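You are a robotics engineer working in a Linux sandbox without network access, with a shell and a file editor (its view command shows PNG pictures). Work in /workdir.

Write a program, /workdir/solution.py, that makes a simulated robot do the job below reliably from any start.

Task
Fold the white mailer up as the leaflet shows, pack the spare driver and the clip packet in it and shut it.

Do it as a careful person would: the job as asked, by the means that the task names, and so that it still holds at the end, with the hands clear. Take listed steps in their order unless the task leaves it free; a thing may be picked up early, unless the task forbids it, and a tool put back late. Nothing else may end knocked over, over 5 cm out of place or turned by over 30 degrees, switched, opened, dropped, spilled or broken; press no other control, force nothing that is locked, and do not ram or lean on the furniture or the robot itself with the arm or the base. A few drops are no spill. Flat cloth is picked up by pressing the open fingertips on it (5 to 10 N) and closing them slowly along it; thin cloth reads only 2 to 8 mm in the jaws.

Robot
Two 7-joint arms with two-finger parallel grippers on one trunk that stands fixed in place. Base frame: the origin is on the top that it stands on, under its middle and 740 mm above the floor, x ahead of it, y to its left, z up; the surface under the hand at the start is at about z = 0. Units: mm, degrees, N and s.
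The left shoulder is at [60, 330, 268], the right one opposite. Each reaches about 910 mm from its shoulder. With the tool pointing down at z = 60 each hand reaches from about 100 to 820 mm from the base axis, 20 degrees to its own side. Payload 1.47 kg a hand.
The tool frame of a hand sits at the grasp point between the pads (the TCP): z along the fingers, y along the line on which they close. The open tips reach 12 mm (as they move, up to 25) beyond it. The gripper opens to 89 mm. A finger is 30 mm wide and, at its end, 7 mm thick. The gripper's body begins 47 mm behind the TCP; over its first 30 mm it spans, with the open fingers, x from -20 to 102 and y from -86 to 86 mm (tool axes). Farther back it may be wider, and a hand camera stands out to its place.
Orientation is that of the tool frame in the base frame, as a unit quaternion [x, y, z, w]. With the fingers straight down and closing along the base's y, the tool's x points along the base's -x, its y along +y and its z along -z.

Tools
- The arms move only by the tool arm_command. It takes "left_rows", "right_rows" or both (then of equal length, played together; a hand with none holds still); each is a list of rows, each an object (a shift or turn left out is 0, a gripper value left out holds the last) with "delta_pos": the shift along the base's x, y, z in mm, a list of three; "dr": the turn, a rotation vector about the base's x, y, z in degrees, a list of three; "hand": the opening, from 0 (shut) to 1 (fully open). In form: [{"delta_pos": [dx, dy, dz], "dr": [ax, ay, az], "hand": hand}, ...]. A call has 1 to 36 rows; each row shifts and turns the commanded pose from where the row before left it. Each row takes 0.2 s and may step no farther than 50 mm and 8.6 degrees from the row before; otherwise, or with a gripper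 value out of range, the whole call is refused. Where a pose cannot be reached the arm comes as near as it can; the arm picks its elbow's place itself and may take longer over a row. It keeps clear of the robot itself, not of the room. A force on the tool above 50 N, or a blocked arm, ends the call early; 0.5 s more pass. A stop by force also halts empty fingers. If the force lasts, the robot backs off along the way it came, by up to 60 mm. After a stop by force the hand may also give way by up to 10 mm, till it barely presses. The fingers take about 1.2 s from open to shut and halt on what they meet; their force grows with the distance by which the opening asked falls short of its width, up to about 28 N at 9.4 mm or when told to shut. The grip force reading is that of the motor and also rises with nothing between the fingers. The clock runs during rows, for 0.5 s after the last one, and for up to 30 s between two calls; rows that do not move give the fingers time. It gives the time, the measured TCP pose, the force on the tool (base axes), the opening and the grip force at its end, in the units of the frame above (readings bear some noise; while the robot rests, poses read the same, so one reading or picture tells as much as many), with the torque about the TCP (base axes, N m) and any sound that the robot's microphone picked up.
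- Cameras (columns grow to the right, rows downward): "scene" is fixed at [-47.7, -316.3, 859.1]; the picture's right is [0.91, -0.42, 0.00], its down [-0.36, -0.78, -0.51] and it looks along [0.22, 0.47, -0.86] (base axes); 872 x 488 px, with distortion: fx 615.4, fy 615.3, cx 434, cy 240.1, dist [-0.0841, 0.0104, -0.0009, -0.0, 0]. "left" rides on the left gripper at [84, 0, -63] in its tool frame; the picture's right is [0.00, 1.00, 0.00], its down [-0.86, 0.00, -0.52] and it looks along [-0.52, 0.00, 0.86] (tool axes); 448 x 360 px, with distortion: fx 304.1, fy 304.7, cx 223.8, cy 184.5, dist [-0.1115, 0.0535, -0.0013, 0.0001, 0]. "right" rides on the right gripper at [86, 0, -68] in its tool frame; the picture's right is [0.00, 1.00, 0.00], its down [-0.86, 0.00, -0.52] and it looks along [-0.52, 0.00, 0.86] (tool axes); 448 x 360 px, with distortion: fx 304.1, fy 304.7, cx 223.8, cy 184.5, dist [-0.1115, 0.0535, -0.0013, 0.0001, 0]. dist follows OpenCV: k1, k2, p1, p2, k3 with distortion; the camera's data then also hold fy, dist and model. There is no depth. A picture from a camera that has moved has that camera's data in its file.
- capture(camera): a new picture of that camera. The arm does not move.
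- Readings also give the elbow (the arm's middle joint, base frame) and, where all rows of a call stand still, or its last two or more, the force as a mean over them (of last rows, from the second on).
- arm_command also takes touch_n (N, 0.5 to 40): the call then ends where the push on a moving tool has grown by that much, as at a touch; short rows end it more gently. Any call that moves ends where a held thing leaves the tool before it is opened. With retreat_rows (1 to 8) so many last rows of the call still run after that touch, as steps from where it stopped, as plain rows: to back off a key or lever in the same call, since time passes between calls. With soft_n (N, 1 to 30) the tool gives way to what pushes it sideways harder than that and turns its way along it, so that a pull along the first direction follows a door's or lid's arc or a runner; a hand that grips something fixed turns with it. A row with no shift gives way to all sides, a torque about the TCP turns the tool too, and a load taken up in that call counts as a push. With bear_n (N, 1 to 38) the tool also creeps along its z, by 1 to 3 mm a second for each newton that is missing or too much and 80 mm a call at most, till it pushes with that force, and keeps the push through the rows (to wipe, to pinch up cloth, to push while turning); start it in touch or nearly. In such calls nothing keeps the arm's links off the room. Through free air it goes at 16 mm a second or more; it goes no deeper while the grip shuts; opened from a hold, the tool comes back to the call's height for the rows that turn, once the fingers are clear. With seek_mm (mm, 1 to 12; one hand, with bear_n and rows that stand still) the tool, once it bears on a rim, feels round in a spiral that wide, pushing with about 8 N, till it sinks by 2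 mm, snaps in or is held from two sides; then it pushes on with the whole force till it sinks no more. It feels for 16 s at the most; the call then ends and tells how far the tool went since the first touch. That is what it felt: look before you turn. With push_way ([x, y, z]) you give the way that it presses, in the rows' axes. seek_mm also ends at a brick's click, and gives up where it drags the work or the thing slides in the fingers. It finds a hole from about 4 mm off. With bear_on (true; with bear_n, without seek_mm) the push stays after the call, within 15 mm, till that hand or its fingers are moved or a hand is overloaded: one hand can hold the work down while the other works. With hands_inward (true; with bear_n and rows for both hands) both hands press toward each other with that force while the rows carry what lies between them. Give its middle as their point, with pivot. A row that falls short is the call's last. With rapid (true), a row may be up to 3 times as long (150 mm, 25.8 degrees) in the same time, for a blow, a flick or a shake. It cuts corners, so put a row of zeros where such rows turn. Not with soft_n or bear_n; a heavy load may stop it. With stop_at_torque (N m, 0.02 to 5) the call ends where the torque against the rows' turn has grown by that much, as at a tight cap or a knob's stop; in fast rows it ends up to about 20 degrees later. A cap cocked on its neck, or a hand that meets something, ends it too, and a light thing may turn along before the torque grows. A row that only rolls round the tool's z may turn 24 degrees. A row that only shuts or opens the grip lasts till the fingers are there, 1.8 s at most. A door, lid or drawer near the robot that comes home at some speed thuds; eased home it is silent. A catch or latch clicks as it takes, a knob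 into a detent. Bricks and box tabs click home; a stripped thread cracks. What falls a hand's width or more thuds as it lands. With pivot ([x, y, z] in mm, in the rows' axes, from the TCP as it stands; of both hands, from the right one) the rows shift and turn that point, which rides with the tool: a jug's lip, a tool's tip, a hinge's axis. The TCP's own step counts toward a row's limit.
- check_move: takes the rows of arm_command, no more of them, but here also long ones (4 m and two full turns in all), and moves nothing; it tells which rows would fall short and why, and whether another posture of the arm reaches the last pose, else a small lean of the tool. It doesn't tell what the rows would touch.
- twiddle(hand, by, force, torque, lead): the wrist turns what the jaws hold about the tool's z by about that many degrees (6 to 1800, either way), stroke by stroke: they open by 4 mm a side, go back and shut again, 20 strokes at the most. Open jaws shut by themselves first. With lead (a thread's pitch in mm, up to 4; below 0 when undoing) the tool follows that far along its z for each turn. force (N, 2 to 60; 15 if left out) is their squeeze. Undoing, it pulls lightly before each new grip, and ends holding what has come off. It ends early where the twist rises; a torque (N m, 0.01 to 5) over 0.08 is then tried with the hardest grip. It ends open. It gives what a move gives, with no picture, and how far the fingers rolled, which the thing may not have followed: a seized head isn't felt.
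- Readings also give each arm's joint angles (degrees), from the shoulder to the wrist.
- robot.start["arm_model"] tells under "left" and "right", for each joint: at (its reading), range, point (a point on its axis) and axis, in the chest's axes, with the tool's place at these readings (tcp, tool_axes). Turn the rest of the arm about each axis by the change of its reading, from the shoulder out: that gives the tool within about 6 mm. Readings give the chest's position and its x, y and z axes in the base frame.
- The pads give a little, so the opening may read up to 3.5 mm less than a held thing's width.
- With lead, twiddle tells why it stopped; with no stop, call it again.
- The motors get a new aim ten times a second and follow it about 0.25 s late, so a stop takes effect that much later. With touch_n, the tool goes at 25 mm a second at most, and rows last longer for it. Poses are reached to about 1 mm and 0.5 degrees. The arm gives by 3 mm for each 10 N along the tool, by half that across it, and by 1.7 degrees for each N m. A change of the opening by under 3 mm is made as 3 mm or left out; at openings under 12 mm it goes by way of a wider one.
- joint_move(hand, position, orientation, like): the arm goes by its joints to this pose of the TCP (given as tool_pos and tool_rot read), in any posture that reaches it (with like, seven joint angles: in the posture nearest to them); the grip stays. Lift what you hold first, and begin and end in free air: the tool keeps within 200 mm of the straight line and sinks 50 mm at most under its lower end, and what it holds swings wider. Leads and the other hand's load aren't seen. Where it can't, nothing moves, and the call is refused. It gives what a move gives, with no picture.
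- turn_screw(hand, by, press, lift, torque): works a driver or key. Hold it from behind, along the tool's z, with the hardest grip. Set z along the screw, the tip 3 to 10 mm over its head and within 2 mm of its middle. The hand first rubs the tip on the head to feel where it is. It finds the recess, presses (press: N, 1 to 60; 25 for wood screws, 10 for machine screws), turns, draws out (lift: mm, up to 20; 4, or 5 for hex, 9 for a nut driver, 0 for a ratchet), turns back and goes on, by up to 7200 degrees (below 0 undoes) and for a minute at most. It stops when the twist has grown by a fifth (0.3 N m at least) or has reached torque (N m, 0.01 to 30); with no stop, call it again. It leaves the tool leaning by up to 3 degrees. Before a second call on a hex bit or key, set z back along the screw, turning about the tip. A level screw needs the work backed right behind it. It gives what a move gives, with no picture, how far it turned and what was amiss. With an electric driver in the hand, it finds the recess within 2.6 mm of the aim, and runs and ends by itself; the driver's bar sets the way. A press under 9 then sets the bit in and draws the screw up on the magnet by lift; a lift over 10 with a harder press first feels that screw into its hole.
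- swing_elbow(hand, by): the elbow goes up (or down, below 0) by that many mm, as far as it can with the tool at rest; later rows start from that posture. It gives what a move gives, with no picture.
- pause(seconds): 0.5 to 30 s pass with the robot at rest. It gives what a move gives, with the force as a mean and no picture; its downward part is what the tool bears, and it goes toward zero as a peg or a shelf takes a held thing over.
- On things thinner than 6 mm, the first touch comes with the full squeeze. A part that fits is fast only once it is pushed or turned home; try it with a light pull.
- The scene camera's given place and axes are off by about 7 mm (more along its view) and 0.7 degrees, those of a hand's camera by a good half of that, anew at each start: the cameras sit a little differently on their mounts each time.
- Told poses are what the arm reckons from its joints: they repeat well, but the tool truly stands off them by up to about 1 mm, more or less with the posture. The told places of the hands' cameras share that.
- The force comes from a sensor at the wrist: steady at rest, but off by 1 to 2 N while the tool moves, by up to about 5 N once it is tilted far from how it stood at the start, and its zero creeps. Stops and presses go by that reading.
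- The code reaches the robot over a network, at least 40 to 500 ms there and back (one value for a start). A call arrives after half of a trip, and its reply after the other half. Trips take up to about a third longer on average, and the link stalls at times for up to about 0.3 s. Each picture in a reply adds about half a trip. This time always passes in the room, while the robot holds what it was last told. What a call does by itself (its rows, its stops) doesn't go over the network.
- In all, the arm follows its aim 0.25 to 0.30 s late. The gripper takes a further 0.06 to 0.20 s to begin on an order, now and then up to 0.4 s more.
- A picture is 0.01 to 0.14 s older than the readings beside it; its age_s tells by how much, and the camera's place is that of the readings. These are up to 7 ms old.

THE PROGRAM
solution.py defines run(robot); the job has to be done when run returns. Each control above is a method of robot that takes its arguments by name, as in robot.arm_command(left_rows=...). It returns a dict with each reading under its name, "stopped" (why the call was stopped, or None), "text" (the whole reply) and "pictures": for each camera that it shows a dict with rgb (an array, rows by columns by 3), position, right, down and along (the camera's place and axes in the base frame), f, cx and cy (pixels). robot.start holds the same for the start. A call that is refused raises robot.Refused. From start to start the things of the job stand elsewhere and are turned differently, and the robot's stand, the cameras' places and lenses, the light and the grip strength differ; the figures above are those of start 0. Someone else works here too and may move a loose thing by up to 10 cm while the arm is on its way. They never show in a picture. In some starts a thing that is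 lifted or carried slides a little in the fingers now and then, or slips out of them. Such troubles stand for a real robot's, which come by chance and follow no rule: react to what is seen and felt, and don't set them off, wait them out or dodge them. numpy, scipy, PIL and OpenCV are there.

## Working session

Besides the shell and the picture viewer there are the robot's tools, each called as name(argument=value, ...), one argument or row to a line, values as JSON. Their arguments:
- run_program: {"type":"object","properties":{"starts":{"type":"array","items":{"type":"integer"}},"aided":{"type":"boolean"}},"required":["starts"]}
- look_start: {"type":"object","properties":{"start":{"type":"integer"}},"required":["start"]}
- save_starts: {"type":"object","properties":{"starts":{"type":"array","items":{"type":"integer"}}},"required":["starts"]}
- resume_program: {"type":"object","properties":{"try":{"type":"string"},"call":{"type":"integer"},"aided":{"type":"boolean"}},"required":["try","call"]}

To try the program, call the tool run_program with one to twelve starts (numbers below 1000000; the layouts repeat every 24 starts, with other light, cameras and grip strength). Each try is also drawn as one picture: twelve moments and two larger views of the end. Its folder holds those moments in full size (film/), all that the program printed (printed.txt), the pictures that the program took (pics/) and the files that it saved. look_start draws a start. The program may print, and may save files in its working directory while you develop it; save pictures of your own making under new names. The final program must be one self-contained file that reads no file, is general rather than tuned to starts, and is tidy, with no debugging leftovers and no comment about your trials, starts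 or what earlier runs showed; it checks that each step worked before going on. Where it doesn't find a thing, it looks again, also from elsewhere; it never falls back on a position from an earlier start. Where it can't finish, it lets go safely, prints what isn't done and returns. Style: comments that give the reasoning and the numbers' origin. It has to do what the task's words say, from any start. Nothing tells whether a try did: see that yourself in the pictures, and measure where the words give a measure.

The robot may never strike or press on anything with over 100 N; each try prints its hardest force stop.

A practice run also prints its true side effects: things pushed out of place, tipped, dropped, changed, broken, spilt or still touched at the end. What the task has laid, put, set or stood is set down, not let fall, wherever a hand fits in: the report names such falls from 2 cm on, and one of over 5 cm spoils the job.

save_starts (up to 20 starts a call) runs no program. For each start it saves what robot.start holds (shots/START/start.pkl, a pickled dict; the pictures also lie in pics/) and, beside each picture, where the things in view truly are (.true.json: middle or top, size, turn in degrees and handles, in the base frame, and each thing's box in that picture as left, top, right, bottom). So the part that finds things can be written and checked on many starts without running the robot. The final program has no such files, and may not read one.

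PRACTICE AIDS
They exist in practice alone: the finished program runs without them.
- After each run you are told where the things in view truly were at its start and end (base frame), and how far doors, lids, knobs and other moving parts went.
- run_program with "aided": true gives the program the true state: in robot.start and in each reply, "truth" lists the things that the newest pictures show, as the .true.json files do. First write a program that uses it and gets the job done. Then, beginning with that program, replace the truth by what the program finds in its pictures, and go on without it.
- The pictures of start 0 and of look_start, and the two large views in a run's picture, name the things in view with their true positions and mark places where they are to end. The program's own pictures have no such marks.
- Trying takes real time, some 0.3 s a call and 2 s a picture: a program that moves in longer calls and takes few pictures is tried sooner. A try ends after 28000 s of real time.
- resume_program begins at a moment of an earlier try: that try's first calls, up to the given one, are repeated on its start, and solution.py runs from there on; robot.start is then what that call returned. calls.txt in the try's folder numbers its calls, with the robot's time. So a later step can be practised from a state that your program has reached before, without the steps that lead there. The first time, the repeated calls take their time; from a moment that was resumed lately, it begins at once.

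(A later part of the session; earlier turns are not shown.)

```bash
cd /workdir && cat ops.py
```

```text
# ------------------------------------------------------------------ folding

CARD = 3.0
HALF_LENGTH, HALF_WIDTH = 83.3, 49.0
WALL, LID, TUCK = 63.0, 94.7, 55.0
EAR_X, WING_X = 80.0, 72.0
SIDE_FOLD, SIDE_END = 146.6, 216.0
HIGH = 255
SIDE_HAND = {1: 'right', -1: 'left'}


def travel(b, hand, way, *more, high=HIGH):
    rise(b, hand, high)
    if abs(b.aim[hand].width - way.width) > 1:
        b.grip(hand, way.width)
    above = way.at_height(max(high, way.point[2]))
    b.swing(hand, above, way.at_height((above.point[2] + way.point[2]) / 2), way, *more)
    b.go(hand, way, speed=200)


def rise(b, hand, high=HIGH):
    if b.aim[hand].point[2] < high - 15:
        b.go(hand, b.aim[hand].at_height(high), speed=220)


def over(way, z):
    """The waypoint raised so that the lowest corner of its fingers is at height z."""
    drop = abs(way.rot[2, 0]) * 15 + abs(way.rot[2, 1]) * (way.width / 2 + 6.5)
    return way.by(0).at_height(z + drop)


def hold(b, hand, way, newtons, brace=0):
    travel(b, hand, over(way, CARD + 8))
    free = b.force(hand)
    b.go(hand, b.aim[hand].shifted(-UP * 10), speed=50)
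    if not b.push(hand, -UP, newtons * 0.8, 30, free):
        raise Trouble('found no table under the holding hand')
    b.press(hand, brace - UP * newtons, free)


def flap_way(hinge, out, z, lean=7, width=40):
    return hinge.way(out, 0, z, 90, 0, lean, width, pad=0)


def edge_way(hinge, out, z):
    return hinge.way(out + 6.5, 0, z, 90, 180, 1.5)


def pry(b, hand, hinge, length, load=14):
    inward = -heading(hinge.bearing(0))
    travel(b, hand, edge_way(hinge, length + 8, 10))
    free = b.force(hand)
    b.go(hand, edge_way(hinge, length + 8, 1), speed=40)
    b.push(hand, -UP, 2.5, 8, free)
    pad = lambda: hinge.local(b.measured(hand).point) - vec(6.5, 0, 0)
    table = pad()[2]
    b.go(hand, edge_way(hinge, length + 8, table + 0.1), edge_way(hinge, length - 1, table + 0.1), speed=30)
    if not b.push(hand, inward, load * 0.45, 12, free):
        raise Trouble('edge not felt')
    if b.press(hand, inward * load - UP, free) @ inward < load * 0.6:
        raise Trouble('flap slipped')
    x, y, z = hinge.local(b.aim[hand].point) - vec(6.5, 0, 0)
    crease = pad()[0] - length
    across = heading(hinge.bearing(90)) * y
    b.go(hand, *[edge_way(hinge, crease + (x - crease) * cos(a), z + (x - crease) * sin(a)).shifted(across) for a in range(10, 61, 10)], speed=60)
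    held = np.linalg.norm(b.force(hand) - free) > load * 0.25
    show(b, f'pried {crease:.1f}', draw={})
    b.go(hand, edge_way(hinge, crease + length * 0.75, length * 0.8), edge_way(hinge, crease + length + 8, length * 0.6), speed=60)
    if not held:
        raise Trouble('flap slipped')
    return Frame(*hinge.at(crease, 0)[:2], hinge.yaw, hinge.mirror)


def take_flap(b, hand, hinge, length):
    straddle = lambda out, z: hinge.way(out, 0, z, 90, width=out + 10, pad=0)
    b.go(hand, edge_way(hinge, length + 8, length), straddle(length + 6, length), straddle(length + 6, 8), speed=100)
    b.go(hand, *[straddle(length * cos(a) + 1, length * sin(a) - 11) for a in (20, 34, 48)], straddle(10, length - 27), speed=60)
    return 1.5 < b.grip(hand, 0) < 6


def hinge_frame(box, x, y, out, camera):
    """Frame on a crease of the flat blank: x along the flap (azimuth `out`), y toward azimuth `camera`."""
    if wrap(box.bearing(camera) - box.bearing(out)) > 0:
        return Frame(*box.at(x, y)[:2], box.bearing(out), 1)
    return Frame(*box.at(x, y)[:2], box.bearing(out) - 180, -1)


def carried(way, old, new):
    """Where a hand that holds the mailer has to be for it to go from one place to another."""
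    old, new = old.side(1), new.side(1)
    return way._replace(point=new.place(old.local(way.point)), rot=turn(UP * (new.yaw - old.yaw)) @ way.rot)


def raise_back(b, box, work):
    hand, helper = SIDE_HAND[-box.mirror], SIDE_HAND[box.mirror]
    hold(b, helper, box.way(66, -12, 0, 0, 20, 5), 20)
    show(b, 'hold', draw={})
    flat = b.aim[hand]
    arc = lambda a: flat.shifted((WALL + LID) * (heading(box.bearing(90)) * (cos(a) - 1) + UP * sin(a)))
    b.go(hand, *map(arc, range(8, 89, 8)), speed=120)
    show(b, 'up', draw={})
    b.wait(2)
    b.go(hand, *map(arc, range(80, 55, -8)), speed=120)
    b.go(helper, b.aim[helper].at_height(60), box.way(110, -12, 160, 0))
    show(b, 'back')
    b.go(hand, carried(b.aim[hand], box, work), speed=80)
    show(b, 'moved', draw={})
    return carried(flat, box, work)


def pin_side(b, box):
    hold(b, SIDE_HAND[box.mirror], box.way(170, -5, 0, 0, 90, 0, 60), 30)


def crease_back(b, box, flat):
    hand = SIDE_HAND[-box.mirror]
    def arc(a):
        hinge = flat.point - UP * 28 + (WALL + LID) * (heading(box.bearing(90)) * (cos(a) - 1) + UP * sin(a))
        lean = turn(heading(box.yaw) * max(0, a - 104) * 0.5)
        return flat._replace(point=hinge + lean @ UP * 28 - heading(box.bearing(90)) * max(0, a - 90) * 0.1, rot=lean @ flat.rot)
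    b.go(hand, *map(arc, range(64, 121, 8)), speed=120)
    for a in (128, 136, 141):
        b.go(hand, arc(a)); show(b, a)
    b.wait(20); show(b, 'held', draw={})
    b.go(hand, *map(arc, range(136, 79, -8)), speed=120); show(b, 'returned')
    b.grip(hand, 60); b.go(hand, b.aim[hand].at_height(HIGH)); show(b, 'opened')


def park(b, hand):
    rise(b, hand)
    b.swing(hand, Way(b.arm[hand].shoulder * vec(0, 1, 0) + vec(320, 0, HIGH + 20), attitude(0), b.aim[hand].width))


def pry_front(b, box):
    hand, helper = SIDE_HAND[-box.mirror], SIDE_HAND[box.mirror]
    hinge = hinge_frame(box, -32, -HALF_WIDTH, -90, 180)
    park(b, hand)
    hold(b, helper, box.way(-30, 6, 0, 5, 30, 16), 28, heading(box.bearing(-90)) * 6)
    show(b, 'hold', draw={})
    hinge = pry(b, hand, hinge, WALL)
    show(b, 'let go', draw={})


def crease_front(b, box):
    hand = SIDE_HAND[-box.mirror]
    at = lambda y, z: box.way(-32, y, z, 180)
    b.go(hand, at(-128, 80), at(-128, 10), at(-118, 14), at(-100, 28), at(-60, 40), speed=90)
    sweep = [at(-HALF_WIDTH - 42 * cos(a) - 7, 3 + 42 * sin(a)) for a in range(90, 143, 13)]
    b.go(hand, *sweep, speed=60)
    b.wait(5)
    show(b, 'pressed', draw={})
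    b.go(hand, *sweep[::-1], at(-85, 42), at(-85, 80), speed=60)
    show(b, 'released')


def fold_ears(b, box):
    hand = SIDE_HAND[box.mirror]
    pin_side(b, box.side(-box.mirror))
    at = lambda x, y, z=21, lean=0, width=0: box.way(x, y, z, 0, 90, lean, width, pad=90)
    front = [at(160, -92, 16), at(128, -92, 16), at(128, -46, 16), at(116, -30, 18), at(96, -20), at(70, -16), at(46, -20)]
    hook = [over(box.way(x, y, 0, 0, 0, lean, 84, pad=90), 6)
            for x, y, lean in ((155, 20, 20), (155, 80, 20), (129, 80, 20), (127, 38, 20), (108, 16, 5), (150, 16, 5))]
    back = [at(x, y, 21, 10) for x, y in ((142, 0), (142, 38), (122, 33), (108, 25), (94, 21), (70, 19), (46, 24))]
    travel(b, hand, *front, *hook, *back)
    b.go(hand, *front, speed=70); show(b, 'front ear', draw={}, cap=['scene']); b.wait(3)
    b.go(hand, at(70, -14), at(104, -16), at(150, -16), speed=70); show(b, 'released')
    b.go(hand, *hook, speed=70); show(b, 'back ear', draw=dict(az=20))
    b.go(hand, *back, speed=70); show(b, 'more', draw={}, cap=['scene']); b.wait(3)
    b.go(hand, at(70, 16, 21, 6), at(104, 16), at(150, 16), speed=70)
    show(b, 'ears', cap=['scene', hand], draw={})


def swung(way, pivot, rotvec):
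    """The waypoint turned about an axis through `pivot`."""
    return way._replace(point=pivot + turn(rotvec) @ (way.point - pivot), rot=turn(rotvec) @ way.rot)


def draw_wall(b, box, s):
    hand = SIDE_HAND[box.mirror]
    at = lambda y, z, lean, width=30: box.way(EAR_X + 0.5, y, z, -90, -90, lean, width)
    way = at(s * 32, 29, 0 if s > 0 else 27)
    if s > 0: travel(b, hand, way.at_height(85), at(0, 10, 27))
    b.go(hand, way, speed=80); b.grip(hand, 0)
    b.go(hand, *[swung(b.aim[hand], box.at(0, s * HALF_WIDTH, CARD / 2), heading(box.yaw) * s * a) for a in (9, 18, 27)], speed=40); show(b, 'drawn'); b.wait(1)
    b.grip(hand, 30); show(b, 'open')


def stand_walls(b, box):
    hand = SIDE_HAND[box.mirror]
    b.go(hand, box.way(EAR_X + 0.5, 1, 27, -90, -90, 8, 30)); free = b.force(hand); b.grip(hand, 0); show(b, 'both', draw=dict(az=200))
    goal = b.measured(hand).point[2] - 11.8
    for i in range(14):
        left = b.measured(hand).point[2] - goal
        if left < 0.7: break
        cross = (b.force(hand) - free) * vec(1, 1, 0) / 8
        b.go(hand, b.aim[hand].shifted(cross - UP * min(3, left * 0.6)), speed=30); show(b, i, hands=[hand])
    b.press(hand, -UP * 5, free); show(b, 'stand', draw=dict(az=200))


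def raise_side(b, box):
    hand = SIDE_HAND[box.mirror]
    hinge = hinge_frame(box, 151, 0, 0, -90)
    pry(b, hand, hinge, 65, 6)
    if not take_flap(b, hand, hinge_frame(box, 151, -14, 0, -90), 65): raise Trouble('no flap')
    flat = b.aim[hand]
    arc = lambda a: flat.shifted(65 * (heading(box.bearing(0)) * (cos(a) - 1) + UP * sin(a)))
    b.go(hand, *map(arc, range(12, 85, 12)), speed=80); b.wait(2)
    b.go(hand, *map(arc, (72, 60, 48)), speed=80); b.grip(hand, 30); b.go(hand, b.aim[hand].at_height(135)); show(b, 'released')


def side_way(box, x, y, z, width=0, out=0, forward=18, pad=None):
    """Camera to the front, jaws along the box; the wrist leans outward and to the front by these angles."""
    way = box.way(x, y, z, -90, -90, forward, width, pad)
    return way._replace(rot=turn(heading(box.bearing(0) + 90) * out) @ way.rot)


def roll_side(b, box):
    hand = SIDE_HAND[box.mirror]
    def at(x, z, width=30, out=0, forward=18, pad=180):
        way = box.way(x, 22, z, -90, -90, forward, width, pad)
        return way._replace(rot=turn(heading(box.bearing(0) + 90) * out) @ way.rot)
    arc = lambda a, *more: (round(90 + 84 * cos(a)), round(4 + 84 * sin(a)), *more)
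    for ps in (((180, 135), (180, 60), arc(45), arc(58), arc(70), arc(82)), (arc(94, 34, 4), arc(108, 44, 8), arc(122, 54, 12)), ((42, 61, 52, 10, 22), (47, 48, 40, 4, 28)), ((86, 38, 32, 0, 30, 0), (85.5, 33, 22, 0, 30, 0), (85.5, 28, 11, 0, 30, 0))):
        b.go(hand, *[at(*p) for p in ps], speed=80); show(b, ps[-1], draw=dict(az=-90), hands=[hand])


def latch_side(b, box):
    hand = SIDE_HAND[box.mirror]
    clicks = len(HEARD)
    for squeeze in (7, 0):
        b.grip(hand, squeeze); show(b, 'squeezed', hands=[hand])
        for i in range(12):
            cross = b.force(hand) * vec(1, 1, 0) / 8
            b.go(hand, b.aim[hand].shifted(cross - UP * 3)); show(b, i, hands=[hand])
            if b.force(hand)[2] > 33: break
        b.wait(3); show(b, 'held', hands=[hand])
        b.go(hand, b.aim[hand].at_height(b.measured(hand).point[2] + 1))
        if len(HEARD) > clicks: break


def leave_side(b, box):
    hand = SIDE_HAND[box.mirror]
    b.grip(hand, 40); b.go(hand, b.aim[hand].at_height(60), box.way(80, -14, 110, -90, width=40)); show(b, 'up', cap=['scene'])


def clamp_side(b, box):
    hand = SIDE_HAND[box.mirror]
    ways = [side_way(box, EAR_X, y, z, 30, 0, 26) for y, z in ((-32, 86), (-8, 37))]
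    travel(b, hand, *ways); b.go(hand, ways[1], speed=80)
    return 7 < b.grip(hand, 0) < 13


def fold_wing(b, box):
    hand = SIDE_HAND[box.mirror]
    at = lambda x, y, z, width: box.way(x, y, z, 0, 0, 33, width, pad=-90)
    path = [at(*p) for p in ((122, 78, 110, 14), (122, 40, 110, 14), (116, 26, 110, 30), (100, 17, 112, 46), (78, 16, 118, 46), (58, 20, 124, 40), (57, 40, 124, 14))]
    travel(b, hand, *path)
    for p in (path[1:3], path[3:5], path[5:]):
        b.go(hand, *p, speed=80); show(b, 'wing', hands=[hand])
    b.grip(hand, 0)
    show(b, 'wing', hands=[hand], draw={}, cap=['scene']); b.wait(1)
    b.go(hand, at(57, 28, 124, 30), at(80, 16, 120, 44), at(130, 16, 120, 44), speed=80); show(b, 'wing done', hands=[hand])


def unclamp_side(b, box):
    hand = SIDE_HAND[box.mirror]
    b.grip(hand, 30)
    b.go(hand, side_way(box, EAR_X, -32, 86, 30, 0, 26), side_way(box, 200, -38, 110, 30, 0, 10))


def lid_point(box, x, lid, tuck, along, off=0):
    """Point on the lid (`along` < 0) or the tuck flap, measured from their crease, `off` outside its middle."""
    toward = lambda a: UP * cos(a) - heading(box.bearing(90)) * sin(a)
    slope = lid + (tuck if along > 0 else 0)
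    return box.at(x, HALF_WIDTH, WALL + CARD / 2) + LID * toward(lid) + along * toward(slope) + off * toward(slope - 90)


def bend_tuck(b, box):
    hand = SIDE_HAND[box.mirror]
    at = lambda lid, tuck, width=0, along=28: Way(lid_point(box, 44, lid, tuck, along), attitude(box.bearing(180), box.bearing(-90), lid + tuck), width)
    bend = [at(-25 * t, 78 * t) for t in (0.25, 0.5, 0.75, 1)]
    travel(b, hand, at(0, 0, 60), *bend)
    b.grip(hand, 0); show(b, 'tuck')
    b.go(hand, *bend, speed=60); show(b, 'bent', draw=dict(az=0), cap=['scene']); b.wait(5)
    b.go(hand, at(-14, 62), at(-4, 45), speed=60); b.grip(hand, 66)
    b.go(hand, box.way(44, 32, 185, 180, width=66), box.way(44, 32, 228, 180, width=66)); show(b, 'let go')


def close_lid(b, box):
    hand = SIDE_HAND[box.mirror]
    def at(lid, tuck, front, rear=None, width=0):
        tip = lid_point(box, 20, lid, tuck, front, CARD / 2)
        span = box.local(lid_point(box, 20, lid, tuck, -rear, CARD / 2)) - box.local(tip) if rear else vec(0, width, 0)
        return box.way(*box.local(tip), 180, -90, azimuth(span[1:]), np.linalg.norm(span), pad=-90)
    b.go(hand, *[box.way(20, y, z, 180, width=50, pad=-90) for y, z in ((85, 228), (85, 184), (24, 184))], speed=80); show(b, 'swept', hands=[hand])
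    for ps in (((0, 65, 41, None, 56),), ((0, 85, 40, None, 56), (0, 100, 38, None, 50), (2, 112, 36, None, 40)), 0, ((12, 113, 36, 24), (24, 113, 36, 30)), ((36, 113, 35, 36), (48, 114, 33, 36)), ((57, 114, 32, 36),), ((66, 108, 32, 40),)):
        if not ps:
            unclamp_side(b, box.side(-box.mirror)); park(b, OTHER[hand]); show(b, 'unclamped'); continue
        b.go(hand, *[at(*p) for p in ps], speed=50); show(b, ps[-1], hands=[hand], draw=dict(az=0, el=10, at=(0, 0, 110)))
    on = lambda lid, rear, width, lean: box.way(*box.local(lid_point(box, 20, lid, 0, -rear, CARD / 2)), 180, -90, lean, width, pad=90)
    b.go(hand, on(67, 40, 56, 0), on(72, 34, 56, -18), on(80, 28, 10, -18), on(88, 24, 10, -2), speed=50); show(b, 'down', hands=[hand], draw=dict(az=0, el=10))
    for i in range(6):
        b.go(hand, b.aim[hand].shifted(-UP * 2)); show(b, i, hands=[hand])
        if 'click' in b.reading['text'] or b.force(hand)[2] > 12: break
    b.wait(5); b.go(hand, b.aim[hand].at_height(150)); show(b, 'closed', cap=['scene'])


def pack(b, box, item, size, x):
    hand = SIDE_HAND[box.mirror]
    grips = [item.way(0, 0, size[2] - 10, a, a, 14, size[1]).opened(size[1] + 24) for a in (0, 180)]
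    way = max(grips, key=lambda w: b.arm[hand].postures([w.at_height(HIGH), w])[0])
    travel(b, hand, way)
    print('width', b.grip(hand, size[1] - 7))
    low = side_way(box, x, 2, size[2] - 10 + CARD + size[1] / 2 * sin(8), size[1] - 7, -8, 14)
    above = low._replace(point=box.at(x - 10, 2, 90))
    travel(b, hand, above, low); show(b, 'above')
    b.go(hand, low.shifted(UP * 3), speed=70); show(b, 'near')
    b.go(hand, low, speed=70); show(b, 'down', draw=dict(az=-90), cap=['scene'])
    b.grip(hand, size[1] + 6); show(b, 'open')
    b.go(hand, b.aim[hand].shifted(-low.rot[:, 2] * 75), speed=80); show(b, 'out', cap=[hand])
```

```bash
cd /workdir && cat vision.py; cat v.py; cat dbg.py; cat mk.sh; cat t.py; cat e20.py
```

```text
# ------------------------------------------------------------------ the things

# Sizes of the mailer, measured in calibrated pictures. Its frame has the origin in the middle of the
# floor, x along the front wall and y toward the lid. Every crease is shut at 90 degrees.
CARD = 3.0
HALF_LENGTH, HALF_WIDTH = 83.3, 49.0
WALL, LID, TUCK = 63.0, 94.7, 55.0
EAR_X, WING_X = 80.0, 72.0
SIDE_FOLD, SIDE_END = 146.6, 216.0

Panel = namedtuple('Panel', 'parent hinge out outline')     # `out`: azimuth in which it leaves its crease
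Marks = namedtuple('Marks', 'panel point out cut')          # points along the edges of all panels


def panel(parent, hinge, out, *corners):
    outline = np.array(corners, float)
    if cv2.contourArea(outline.astype(np.float32), oriented=True) < 0:
        outline = outline[::-1]
    return Panel(parent, vec(*hinge, 0), out, outline)


def symmetric(*corners):
    return [*corners, *[(-x, y) for x, y in corners[::-1]]]


def mailer_panels():
    top, end = HALF_WIDTH + WALL, HALF_WIDTH + WALL + LID
    panels = {
        'floor': panel(None, (0, 0), 0, *symmetric((HALF_LENGTH, -HALF_WIDTH), (HALF_LENGTH, HALF_WIDTH))),
        'front': panel('floor', (0, -HALF_WIDTH), -90, *symmetric((EAR_X, -top), (EAR_X, -HALF_WIDTH))),
        'back': panel('floor', (0, HALF_WIDTH), 90, *symmetric((EAR_X, HALF_WIDTH), (EAR_X, top))),
        'lid': panel('back', (0, top), 90, *symmetric((WING_X, top), (WING_X, end))),
        'tuck': panel('lid', (0, end), 90, *symmetric((68, end), (68, 242), (62, 256), (48, end + TUCK)))}
    ear = (EAR_X, 52), (123.5, 52), (123.5, 94.5), (100, 109.5), (EAR_X, 109.5)
    for s in (1, -1):
        for name, parent, corners in (
                ('front ear', 'front', [(x, -y) for x, y in ear]),
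                ('back ear', 'back', ear),
                ('wing', 'lid', ((WING_X, 114), (104, 128), (126, 154), (126, 180), (WING_X, 199))),
                ('outer', 'floor', ((HALF_LENGTH, -50.5), (SIDE_FOLD, -50.5), (SIDE_FOLD, 50.5), (HALF_LENGTH, 50.5))),
                ('rim', ('outer', s), ((SIDE_FOLD, -47), (153.2, -47), (153.2, 47), (SIDE_FOLD, 47))),
                ('inner', ('rim', s), ((153.2, -46), (213.3, -43), (213.3, 43), (153.2, 46)))):
            panels[name, s] = panel(parent, (s * corners[0][0], 0), 90 - s * 90, *np.array(corners) * (s, 1))
    return panels


class Card:
    """A thing of flat convex panels joined by creases: the mailer, or the leaflet as one leaning panel."""

    def __init__(self, panels, **angles):
        self.panels = panels
        self.frame = None
        self.angles = {name: angles.get(name, 0.0) for name in panels}
        self.sides = []         # outward normals and offsets of each panel's edges
        rows = []
        for index, part in enumerate(panels.values()):
            steps = np.roll(part.outline, -1, axis=0) - part.outline
            lengths = np.linalg.norm(steps, axis=1)
            normals = steps[:, ::-1] * (1, -1) / lengths[:, None]
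            self.sides.append((normals, (normals * part.outline).sum(axis=1)))
            for corner, step, count, normal in zip(part.outline, steps, (lengths // 6).astype(int), normals):
                rows += [(index, *(corner + step * (i + 0.5) / count), 0, *normal, 0) for i in range(count)]
        rows = np.array(rows)
        beyond = rows[:, 1:3] + 4 * rows[:, 4:6]
        joined = np.any([self.within(i, beyond) for i in range(len(panels))], axis=0)
        self.marks = Marks(rows[:, 0].astype(int), rows[:, 1:4], rows[:, 4:], ~joined)

    def within(self, index, flat, margin=0.0):
        normals, offsets = self.sides[index]
        return (flat[:, :2] @ normals.T <= offsets + margin).all(axis=1)

    def poses(self, frame, angles):
        """Attitudes and shifts that take the middle plane of each panel from the flat blank to the base frame."""
        poses = {None: (turn(UP * frame.yaw), vec(frame.x, frame.y, CARD / 2))}
        for name, part in self.panels.items():
            rot, shift = poses[part.parent]
            folded = rot @ turn(heading(part.out - 90) * angles[name])
            poses[name] = folded, shift + (rot - folded) @ part.hinge
        return [np.array(column) for column in zip(*map(poses.get, self.panels))]

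    def edges(self, frame, angles):
        """Places of the marks, their outward directions and the normals of their panels."""
        rots, shifts = self.poses(frame, angles)
        rots = rots[self.marks.panel]
        return (np.einsum('nij,nj->ni', rots, self.marks.point) + shifts[self.marks.panel],
                np.einsum('nij,nj->ni', rots, self.marks.out), rots[:, :, 2])

    def hits(self, eye, points, angles):
        """For each panel, how many mm beyond each point the ray from the eye meets it; inf if it doesn't."""
        rays = points - eye
        lengths = np.linalg.norm(rays, axis=1)
        beyond = []
        for index, (rot, shift) in enumerate(zip(*self.poses(self.frame, angles))):
            origin, along = (eye - shift) @ rot, rays @ rot
            share = -origin[2] / (along[:, 2] + 1e-9)
            met = self.within(index, origin + along * share[:, None], CARD / 2)
            beyond.append(np.where(met & (share > 0), (share - 1) * lengths, np.inf))
        return np.array(beyond)

    def visible(self, view, angles):
        """The marks where a white face ends in this view: against the table, or at the dark flutes of a cut edge.

        Gives which they are, on which face of the card they lie, their pixels and the pixel steps outward.
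        """
        points, out, normals = self.edges(self.frame, angles)
        sight = view.eye - points
        sight /= np.linalg.norm(sight, axis=1)[:, None]
        facing = (sight * normals).sum(axis=1)
        lift = np.sign(facing)[:, None] * CARD / 2
        points = points + lift * normals
        own = self.marks.panel, np.arange(len(points))
        before, behind = self.hits(view.eye, points, angles), self.hits(view.eye, points + 5 * out, angles)
        before[own] = behind[own] = np.inf
        flutes = self.marks.cut & ((sight * out).sum(axis=1) > 0.4)
        seen = ((np.abs(facing) > 0.17) & (before.min(axis=0) > 0) & view.shows(points)
                & (flutes | np.isinf(behind).all(axis=0)))
        pixels = view.project(points)
        across = (view.project(points + np.cross(out, normals)) - pixels)[:, ::-1] * (1, -1)
        across *= (np.sign((across * (view.project(points + out) - pixels)).sum(axis=1))
                   / np.linalg.norm(across, axis=1))[:, None]
        return np.flatnonzero(seen), lift[seen], pixels[seen], across[seen]

    def search(self, views, xs, ys, yaws):
        """Put the thing at that point of a grid where most of its cut edges have white within and dark without."""
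        step = xs[1] - xs[0]
        points, out, _ = self.edges(Frame(0, 0, 0), self.angles)
        pairs = np.array([points - out * step * 0.8, points + out * step * 0.8])[:, self.marks.cut]
        pairs = pairs[:, ::pairs.shape[1] // 60]
        shifts = np.array(list(itertools.product(xs, ys, [0])), np.float32)
        scores = np.zeros((len(yaws), len(shifts)))
        for score, yaw in zip(scores, yaws):
            turned = (pairs @ turn(UP * yaw).T).astype(np.float32)
            for view in views:
                within, without = view.sample(view.light, view.project(turned[:, None] + shifts[:, None]))
                score += np.nansum(np.clip(within - without, -0.6, 0.6), axis=1)
        yaw, shift = np.unravel_index(scores.argmax(), scores.shape)
        self.frame = Frame(*map(float, shifts[shift, :2]), float(yaws[yaw]))

    def fit(self, views, creases=(), cameras=()):
        """Fit place and turn, and the given creases and cameras, to the edges; gives the share of edges found."""
        def unpack(numbers):
            for camera, error in zip(cameras, numbers[3 + len(creases):].reshape(-1, 6)):
                camera[:] = error
            return Frame(*numbers[:3]), {**self.angles, **dict(zip(creases, numbers[3:]))}

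        def misses(numbers):
            points, _, normals = self.edges(*unpack(numbers))
            return np.concatenate([((view.project(points[which] + lift * normals[which]) - found) * across).sum(axis=1)
                                   for view, which, lift, found, across in matches])

        # What is known beforehand weighs like this many mm or degrees for one pixel.
        doubt = np.r_[100, 100, 50, [8] * len(creases), [1, 1, 1, 8, 8, 8] * len(cameras)]
        first = numbers = np.r_[self.frame[:3], [self.angles[c] for c in creases], np.ravel(cameras)]
        for reach in (12, 7, 4, 3):
            matches, sought = [], 0
            for view in views:
                which, lift, pixels, across = self.visible(view, self.angles)
                found, clear = view.find_edges(pixels, across, reach)
                matches.append((view, which[clear], lift[clear], found[clear], across[clear]))
                sought += len(which)
            numbers = least_squares(lambda n: np.r_[misses(n), (n - first) / doubt], numbers, loss='cauchy',
                                    f_scale=reach / 5, max_nfev=15).x
            self.frame, self.angles = unpack(numbers)
        self.matches = matches  # DEV
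        self.res = misses(numbers)  # DEV
        return (np.abs(misses(numbers)) < 1.5).sum() / max(sought, 40)


# ------------------------------------------------------------------ seeing

class View:
    """A picture from a hand's camera. `error` is how that camera truly sits: a turn and a shift in its own axes."""

    def __init__(self, picture, error, robot_balls):
        self.picture, self.error = picture, error
        self.rgb = np.asarray(picture['rgb'], np.float32)
        self.told_axes = np.array([picture['right'], picture['down'], picture['along']]).T
        hidden = np.zeros(self.rgb.shape[:2], np.uint8)
        depths = (robot_balls[:, :3] - self.eye) @ self.told_axes[:, 2]
        for pixel, depth, radius in zip(self.project(robot_balls[:, :3]), depths, robot_balls[:, 3]):
            if depth > 1.5 * radius:
                cv2.circle(hidden, pixel.astype(int).tolist(), int(picture['f'] * (radius + 3) / depth), 1, -1)
        # White card and brown table differ most in blue; the logarithm takes out the strength of the light.
        self.light = np.where(hidden, np.nan, np.log(self.rgb[..., 2] + 10)).astype(np.float32)

    @property
    def eye(self):
        return self.picture['position'] + self.told_axes @ self.error[3:]

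    def project(self, points):
        lens = self.picture
        axes = (self.told_axes @ turn(self.error[:3])).astype(points.dtype)
        local = ((points - self.eye.astype(points.dtype)).reshape(-1, 3) @ axes).reshape(points.shape)
        depth = np.maximum(local[..., 2], 1)
        x, y = local[..., 0] / depth, local[..., 1] / depth
        k1, k2, p1, p2, k3 = map(float, lens.get('dist', [0] * 5))
        r2 = np.minimum(x * x + y * y, 1.5)     # the lens formula holds only within the picture
        gain = 1 + r2 * (k1 + r2 * (k2 + r2 * k3)) + 2 * (p1 * y + p2 * x) * (r2 < 1.5)
        return np.stack([lens['cx'] + lens['f'] * (x * gain + p2 * r2),
                         lens['cy'] + lens.get('fy', lens['f']) * (y * gain + p1 * r2)], axis=-1)

    @staticmethod
    def sample(image, pixels):
        """Values of an image at pixels; nan outside."""
        return ndimage.map_coordinates(image, (pixels[..., 1], pixels[..., 0]), order=1, cval=np.nan)

    def shows(self, points):
        return ~np.isnan(self.sample(self.light, self.project(points)))

    def find_edges(self, pixels, across, reach):
        """Within `reach` pixels along `across`, where the picture darkens most, and whether it does so clearly."""
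        steps = np.arange(-reach - 1, reach + 1.1, 0.5)
        blue = np.exp(self.sample(self.light, pixels[:, None] + across[:, None] * steps[:, None]))
        fall, steps = np.nan_to_num(blue[:, :-4] - blue[:, 4:]), steps[2:-2]
        best = np.arange(len(pixels)), (fall * (1 - 0.5 * (steps / reach) ** 2)).argmax(axis=1)
        weight = np.maximum(fall - 0.5 * fall[best][:, None], 1e-9) * (np.abs(steps - steps[best[1], None]) <= 2)
        offset = weight @ steps / weight.sum(axis=1)
        return pixels + across * offset[:, None], fall[best] > 0.14 * blue[best]
import pickle,sys,time
exec(open('core.py').read()); exec(compile(open('vision.py').read(),'vision.py','exec')); np.set_printoptions(precision=1,suppress=True,linewidth=200)
st=pickle.load(open('shots/0/start.pkl','rb')); ARM={h:Arm(st['arm_model'][h],np.array(st['chest position'])) for h in HANDS}
def mkview(p,cams):
    r=p['reading']; return View(p['pic'],cams[p['hand']],np.vstack([MAST]+[ARM[h].balls(np.array(r[h+'_joint angles']),min(89,r[h+'_grip_width'])) for h in HANDS]))
def survey(k):
    S=pickle.load(open(f'runs/039_start{k}/survey.pkl','rb')); cams={h:np.zeros(6) for h in HANDS}
    return [mkview(p,cams) for p in S['P']],cams,S['T']
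def paint(view,card=None,z=1):
    im=view.rgb[:,:,::-1].astype(np.uint8).copy(); im[np.isnan(view.light),2]=160; im=cv2.resize(im,None,fx=z,fy=z,interpolation=cv2.INTER_CUBIC)
    if card:
        for p in card.visible(view,card.angles)[2]: cv2.circle(im,tuple((((p+.5)*z-.5)*8).astype(int).tolist()),8,(0,0,255),-1,shift=3)
    return im


# ---- development helpers
import time as _time
_T0 = _time.time()
TRUTH = {}
SHOWN = {}
HEARD = []
np.set_printoptions(precision=1, suppress=True, linewidth=200)


class Spy:
    def __init__(s, robot):
        s.robot = robot; s.start = robot.start; s.Refused = robot.Refused; s.sim = type(robot).__name__ == 'Sim'; TRUTH.clear(); s.note(robot.start); s.calls = 0
    def note(s, r):
        s.fresh = set()
        for t in r.get('truth', []):
            n = t['name'].replace('white mailer ', ''); TRUTH[n] = t; s.fresh.add(n)
        return r
    def __getattr__(s, name):
        def call(**kw):
            r = s.note(getattr(s.robot, name)(**kw)); s.calls += 1
            extra = [l[:170] for l in r.get('text', '').split('\n') if l and not l.startswith(('time', 'left_', 'right_', 'chest', 'left joints', 'right joints'))]
            if 'click' in r.get('text', ''): HEARD.append(s.calls)
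            if extra and name != 'capture': print('   !', *extra)
            return r
        return call


def true_frame(name='white mailer'):
    t = TRUTH[name]
    return Frame(t['centre'][0], t['centre'][1], t['yaw'])


def show(b, tag='', F=None, draw=None, hands=HANDS, cap=()):
    F = F or true_frame(); m = TRUTH['white mailer']; spy = b.robot
    f = lambda v, d=0: '(' + ' '.join(f'{x:.{d}f}' for x in v) + ')'
    print(f"{tag} [#{spy.calls} {b.reading['time']:.0f}s/{_time.time()-_T0:.0f}] box({m['centre'][0]:.0f} {m['centre'][1]:.0f} {m['yaw']:.0f}{' t%d' % m['tilt'] if m['tilt'] else ''})",
          *[f"{''.join(x[0] for x in n.split())}={t['now']:.0f}" + ('' if n in spy.fresh else '?') for n, t in sorted(TRUTH.items()) if abs(t.get('now', 0) - SHOWN.get(n, 0)) > 0.9 and not SHOWN.update({n: t['now']})],
          *[f"{h[0].upper()}{f(F.local(b.measured(h).point))}f{f(F.local(b.force(h) + F.at(0, 0)), 1)}w{b.width(h):.0f}" for h in hands if b.measured(h).point[2] < 230])
    if spy.sim:
        print('      ', spy.robot.report())
        if draw is not None: spy.robot.draw(tag, **draw)
    else:
        for c in cap: spy.capture(camera=c)
#!/bin/bash
cat core.py ops.py dbg.py "$@" > solution.py
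import sys,sim,traceback
exec(open('core.py').read()); exec(compile(open('ops.py').read(),'ops.py','exec')); exec(open('dbg.py').read()); ARGS=sys.argv[2:]; exec(compile(open(sys.argv[1]).read(),sys.argv[1],'exec'))
S=sim.Sim(**SETUP)
try: run(S)
except Trouble as e: print('TROUBLE',e,S.report(),S.q,[f.lineno for f in traceback.extract_tb(e.__traceback__)]); S.draw('trouble')
S.save()
SETUP=dict(k=int(ARGS[0])) if 'ARGS' in globals() else None
def run(robot):
    import pickle
    b=Body(Spy(robot)); P=[]
    def snap(h):
        r=b.robot.capture(camera=h); P.append(dict(hand=h,pic=r['pictures'][h],reading={k:v for k,v in b.reading.items() if k not in('pictures','truth','arm_model')}))
    b.move({h:[b.aim[h].at_height(320)] for h in HANDS},speed=220)
    out=lambda h:Way(vec(290,np.sign(b.arm[h].shoulder[1])*540,320),attitude(0),OPEN)
    for h in HANDS: b.swing(h,out(h)); snap(h)
    for h,s in (('left',1),('right',-1)):
        ways=[Way(vec(x,s*y,300),attitude(s*a),OPEN) for x,y,a in ((270,120,90),(280,40,0),(230,-60,-90),(270,0,-180))]
        b.swing(h,*ways)
        for w in ways:
            if w is not ways[0]: b.swing(h,w)
            snap(h)
        b.swing(h,out(h))
    pickle.dump(dict(P=P,T=TRUTH),open('survey.pkl','wb')); print(b.reading['time'],round(_time.time()-_T0),round(_T0)%10000)
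    if b.robot.sim: print(robot.report())
```

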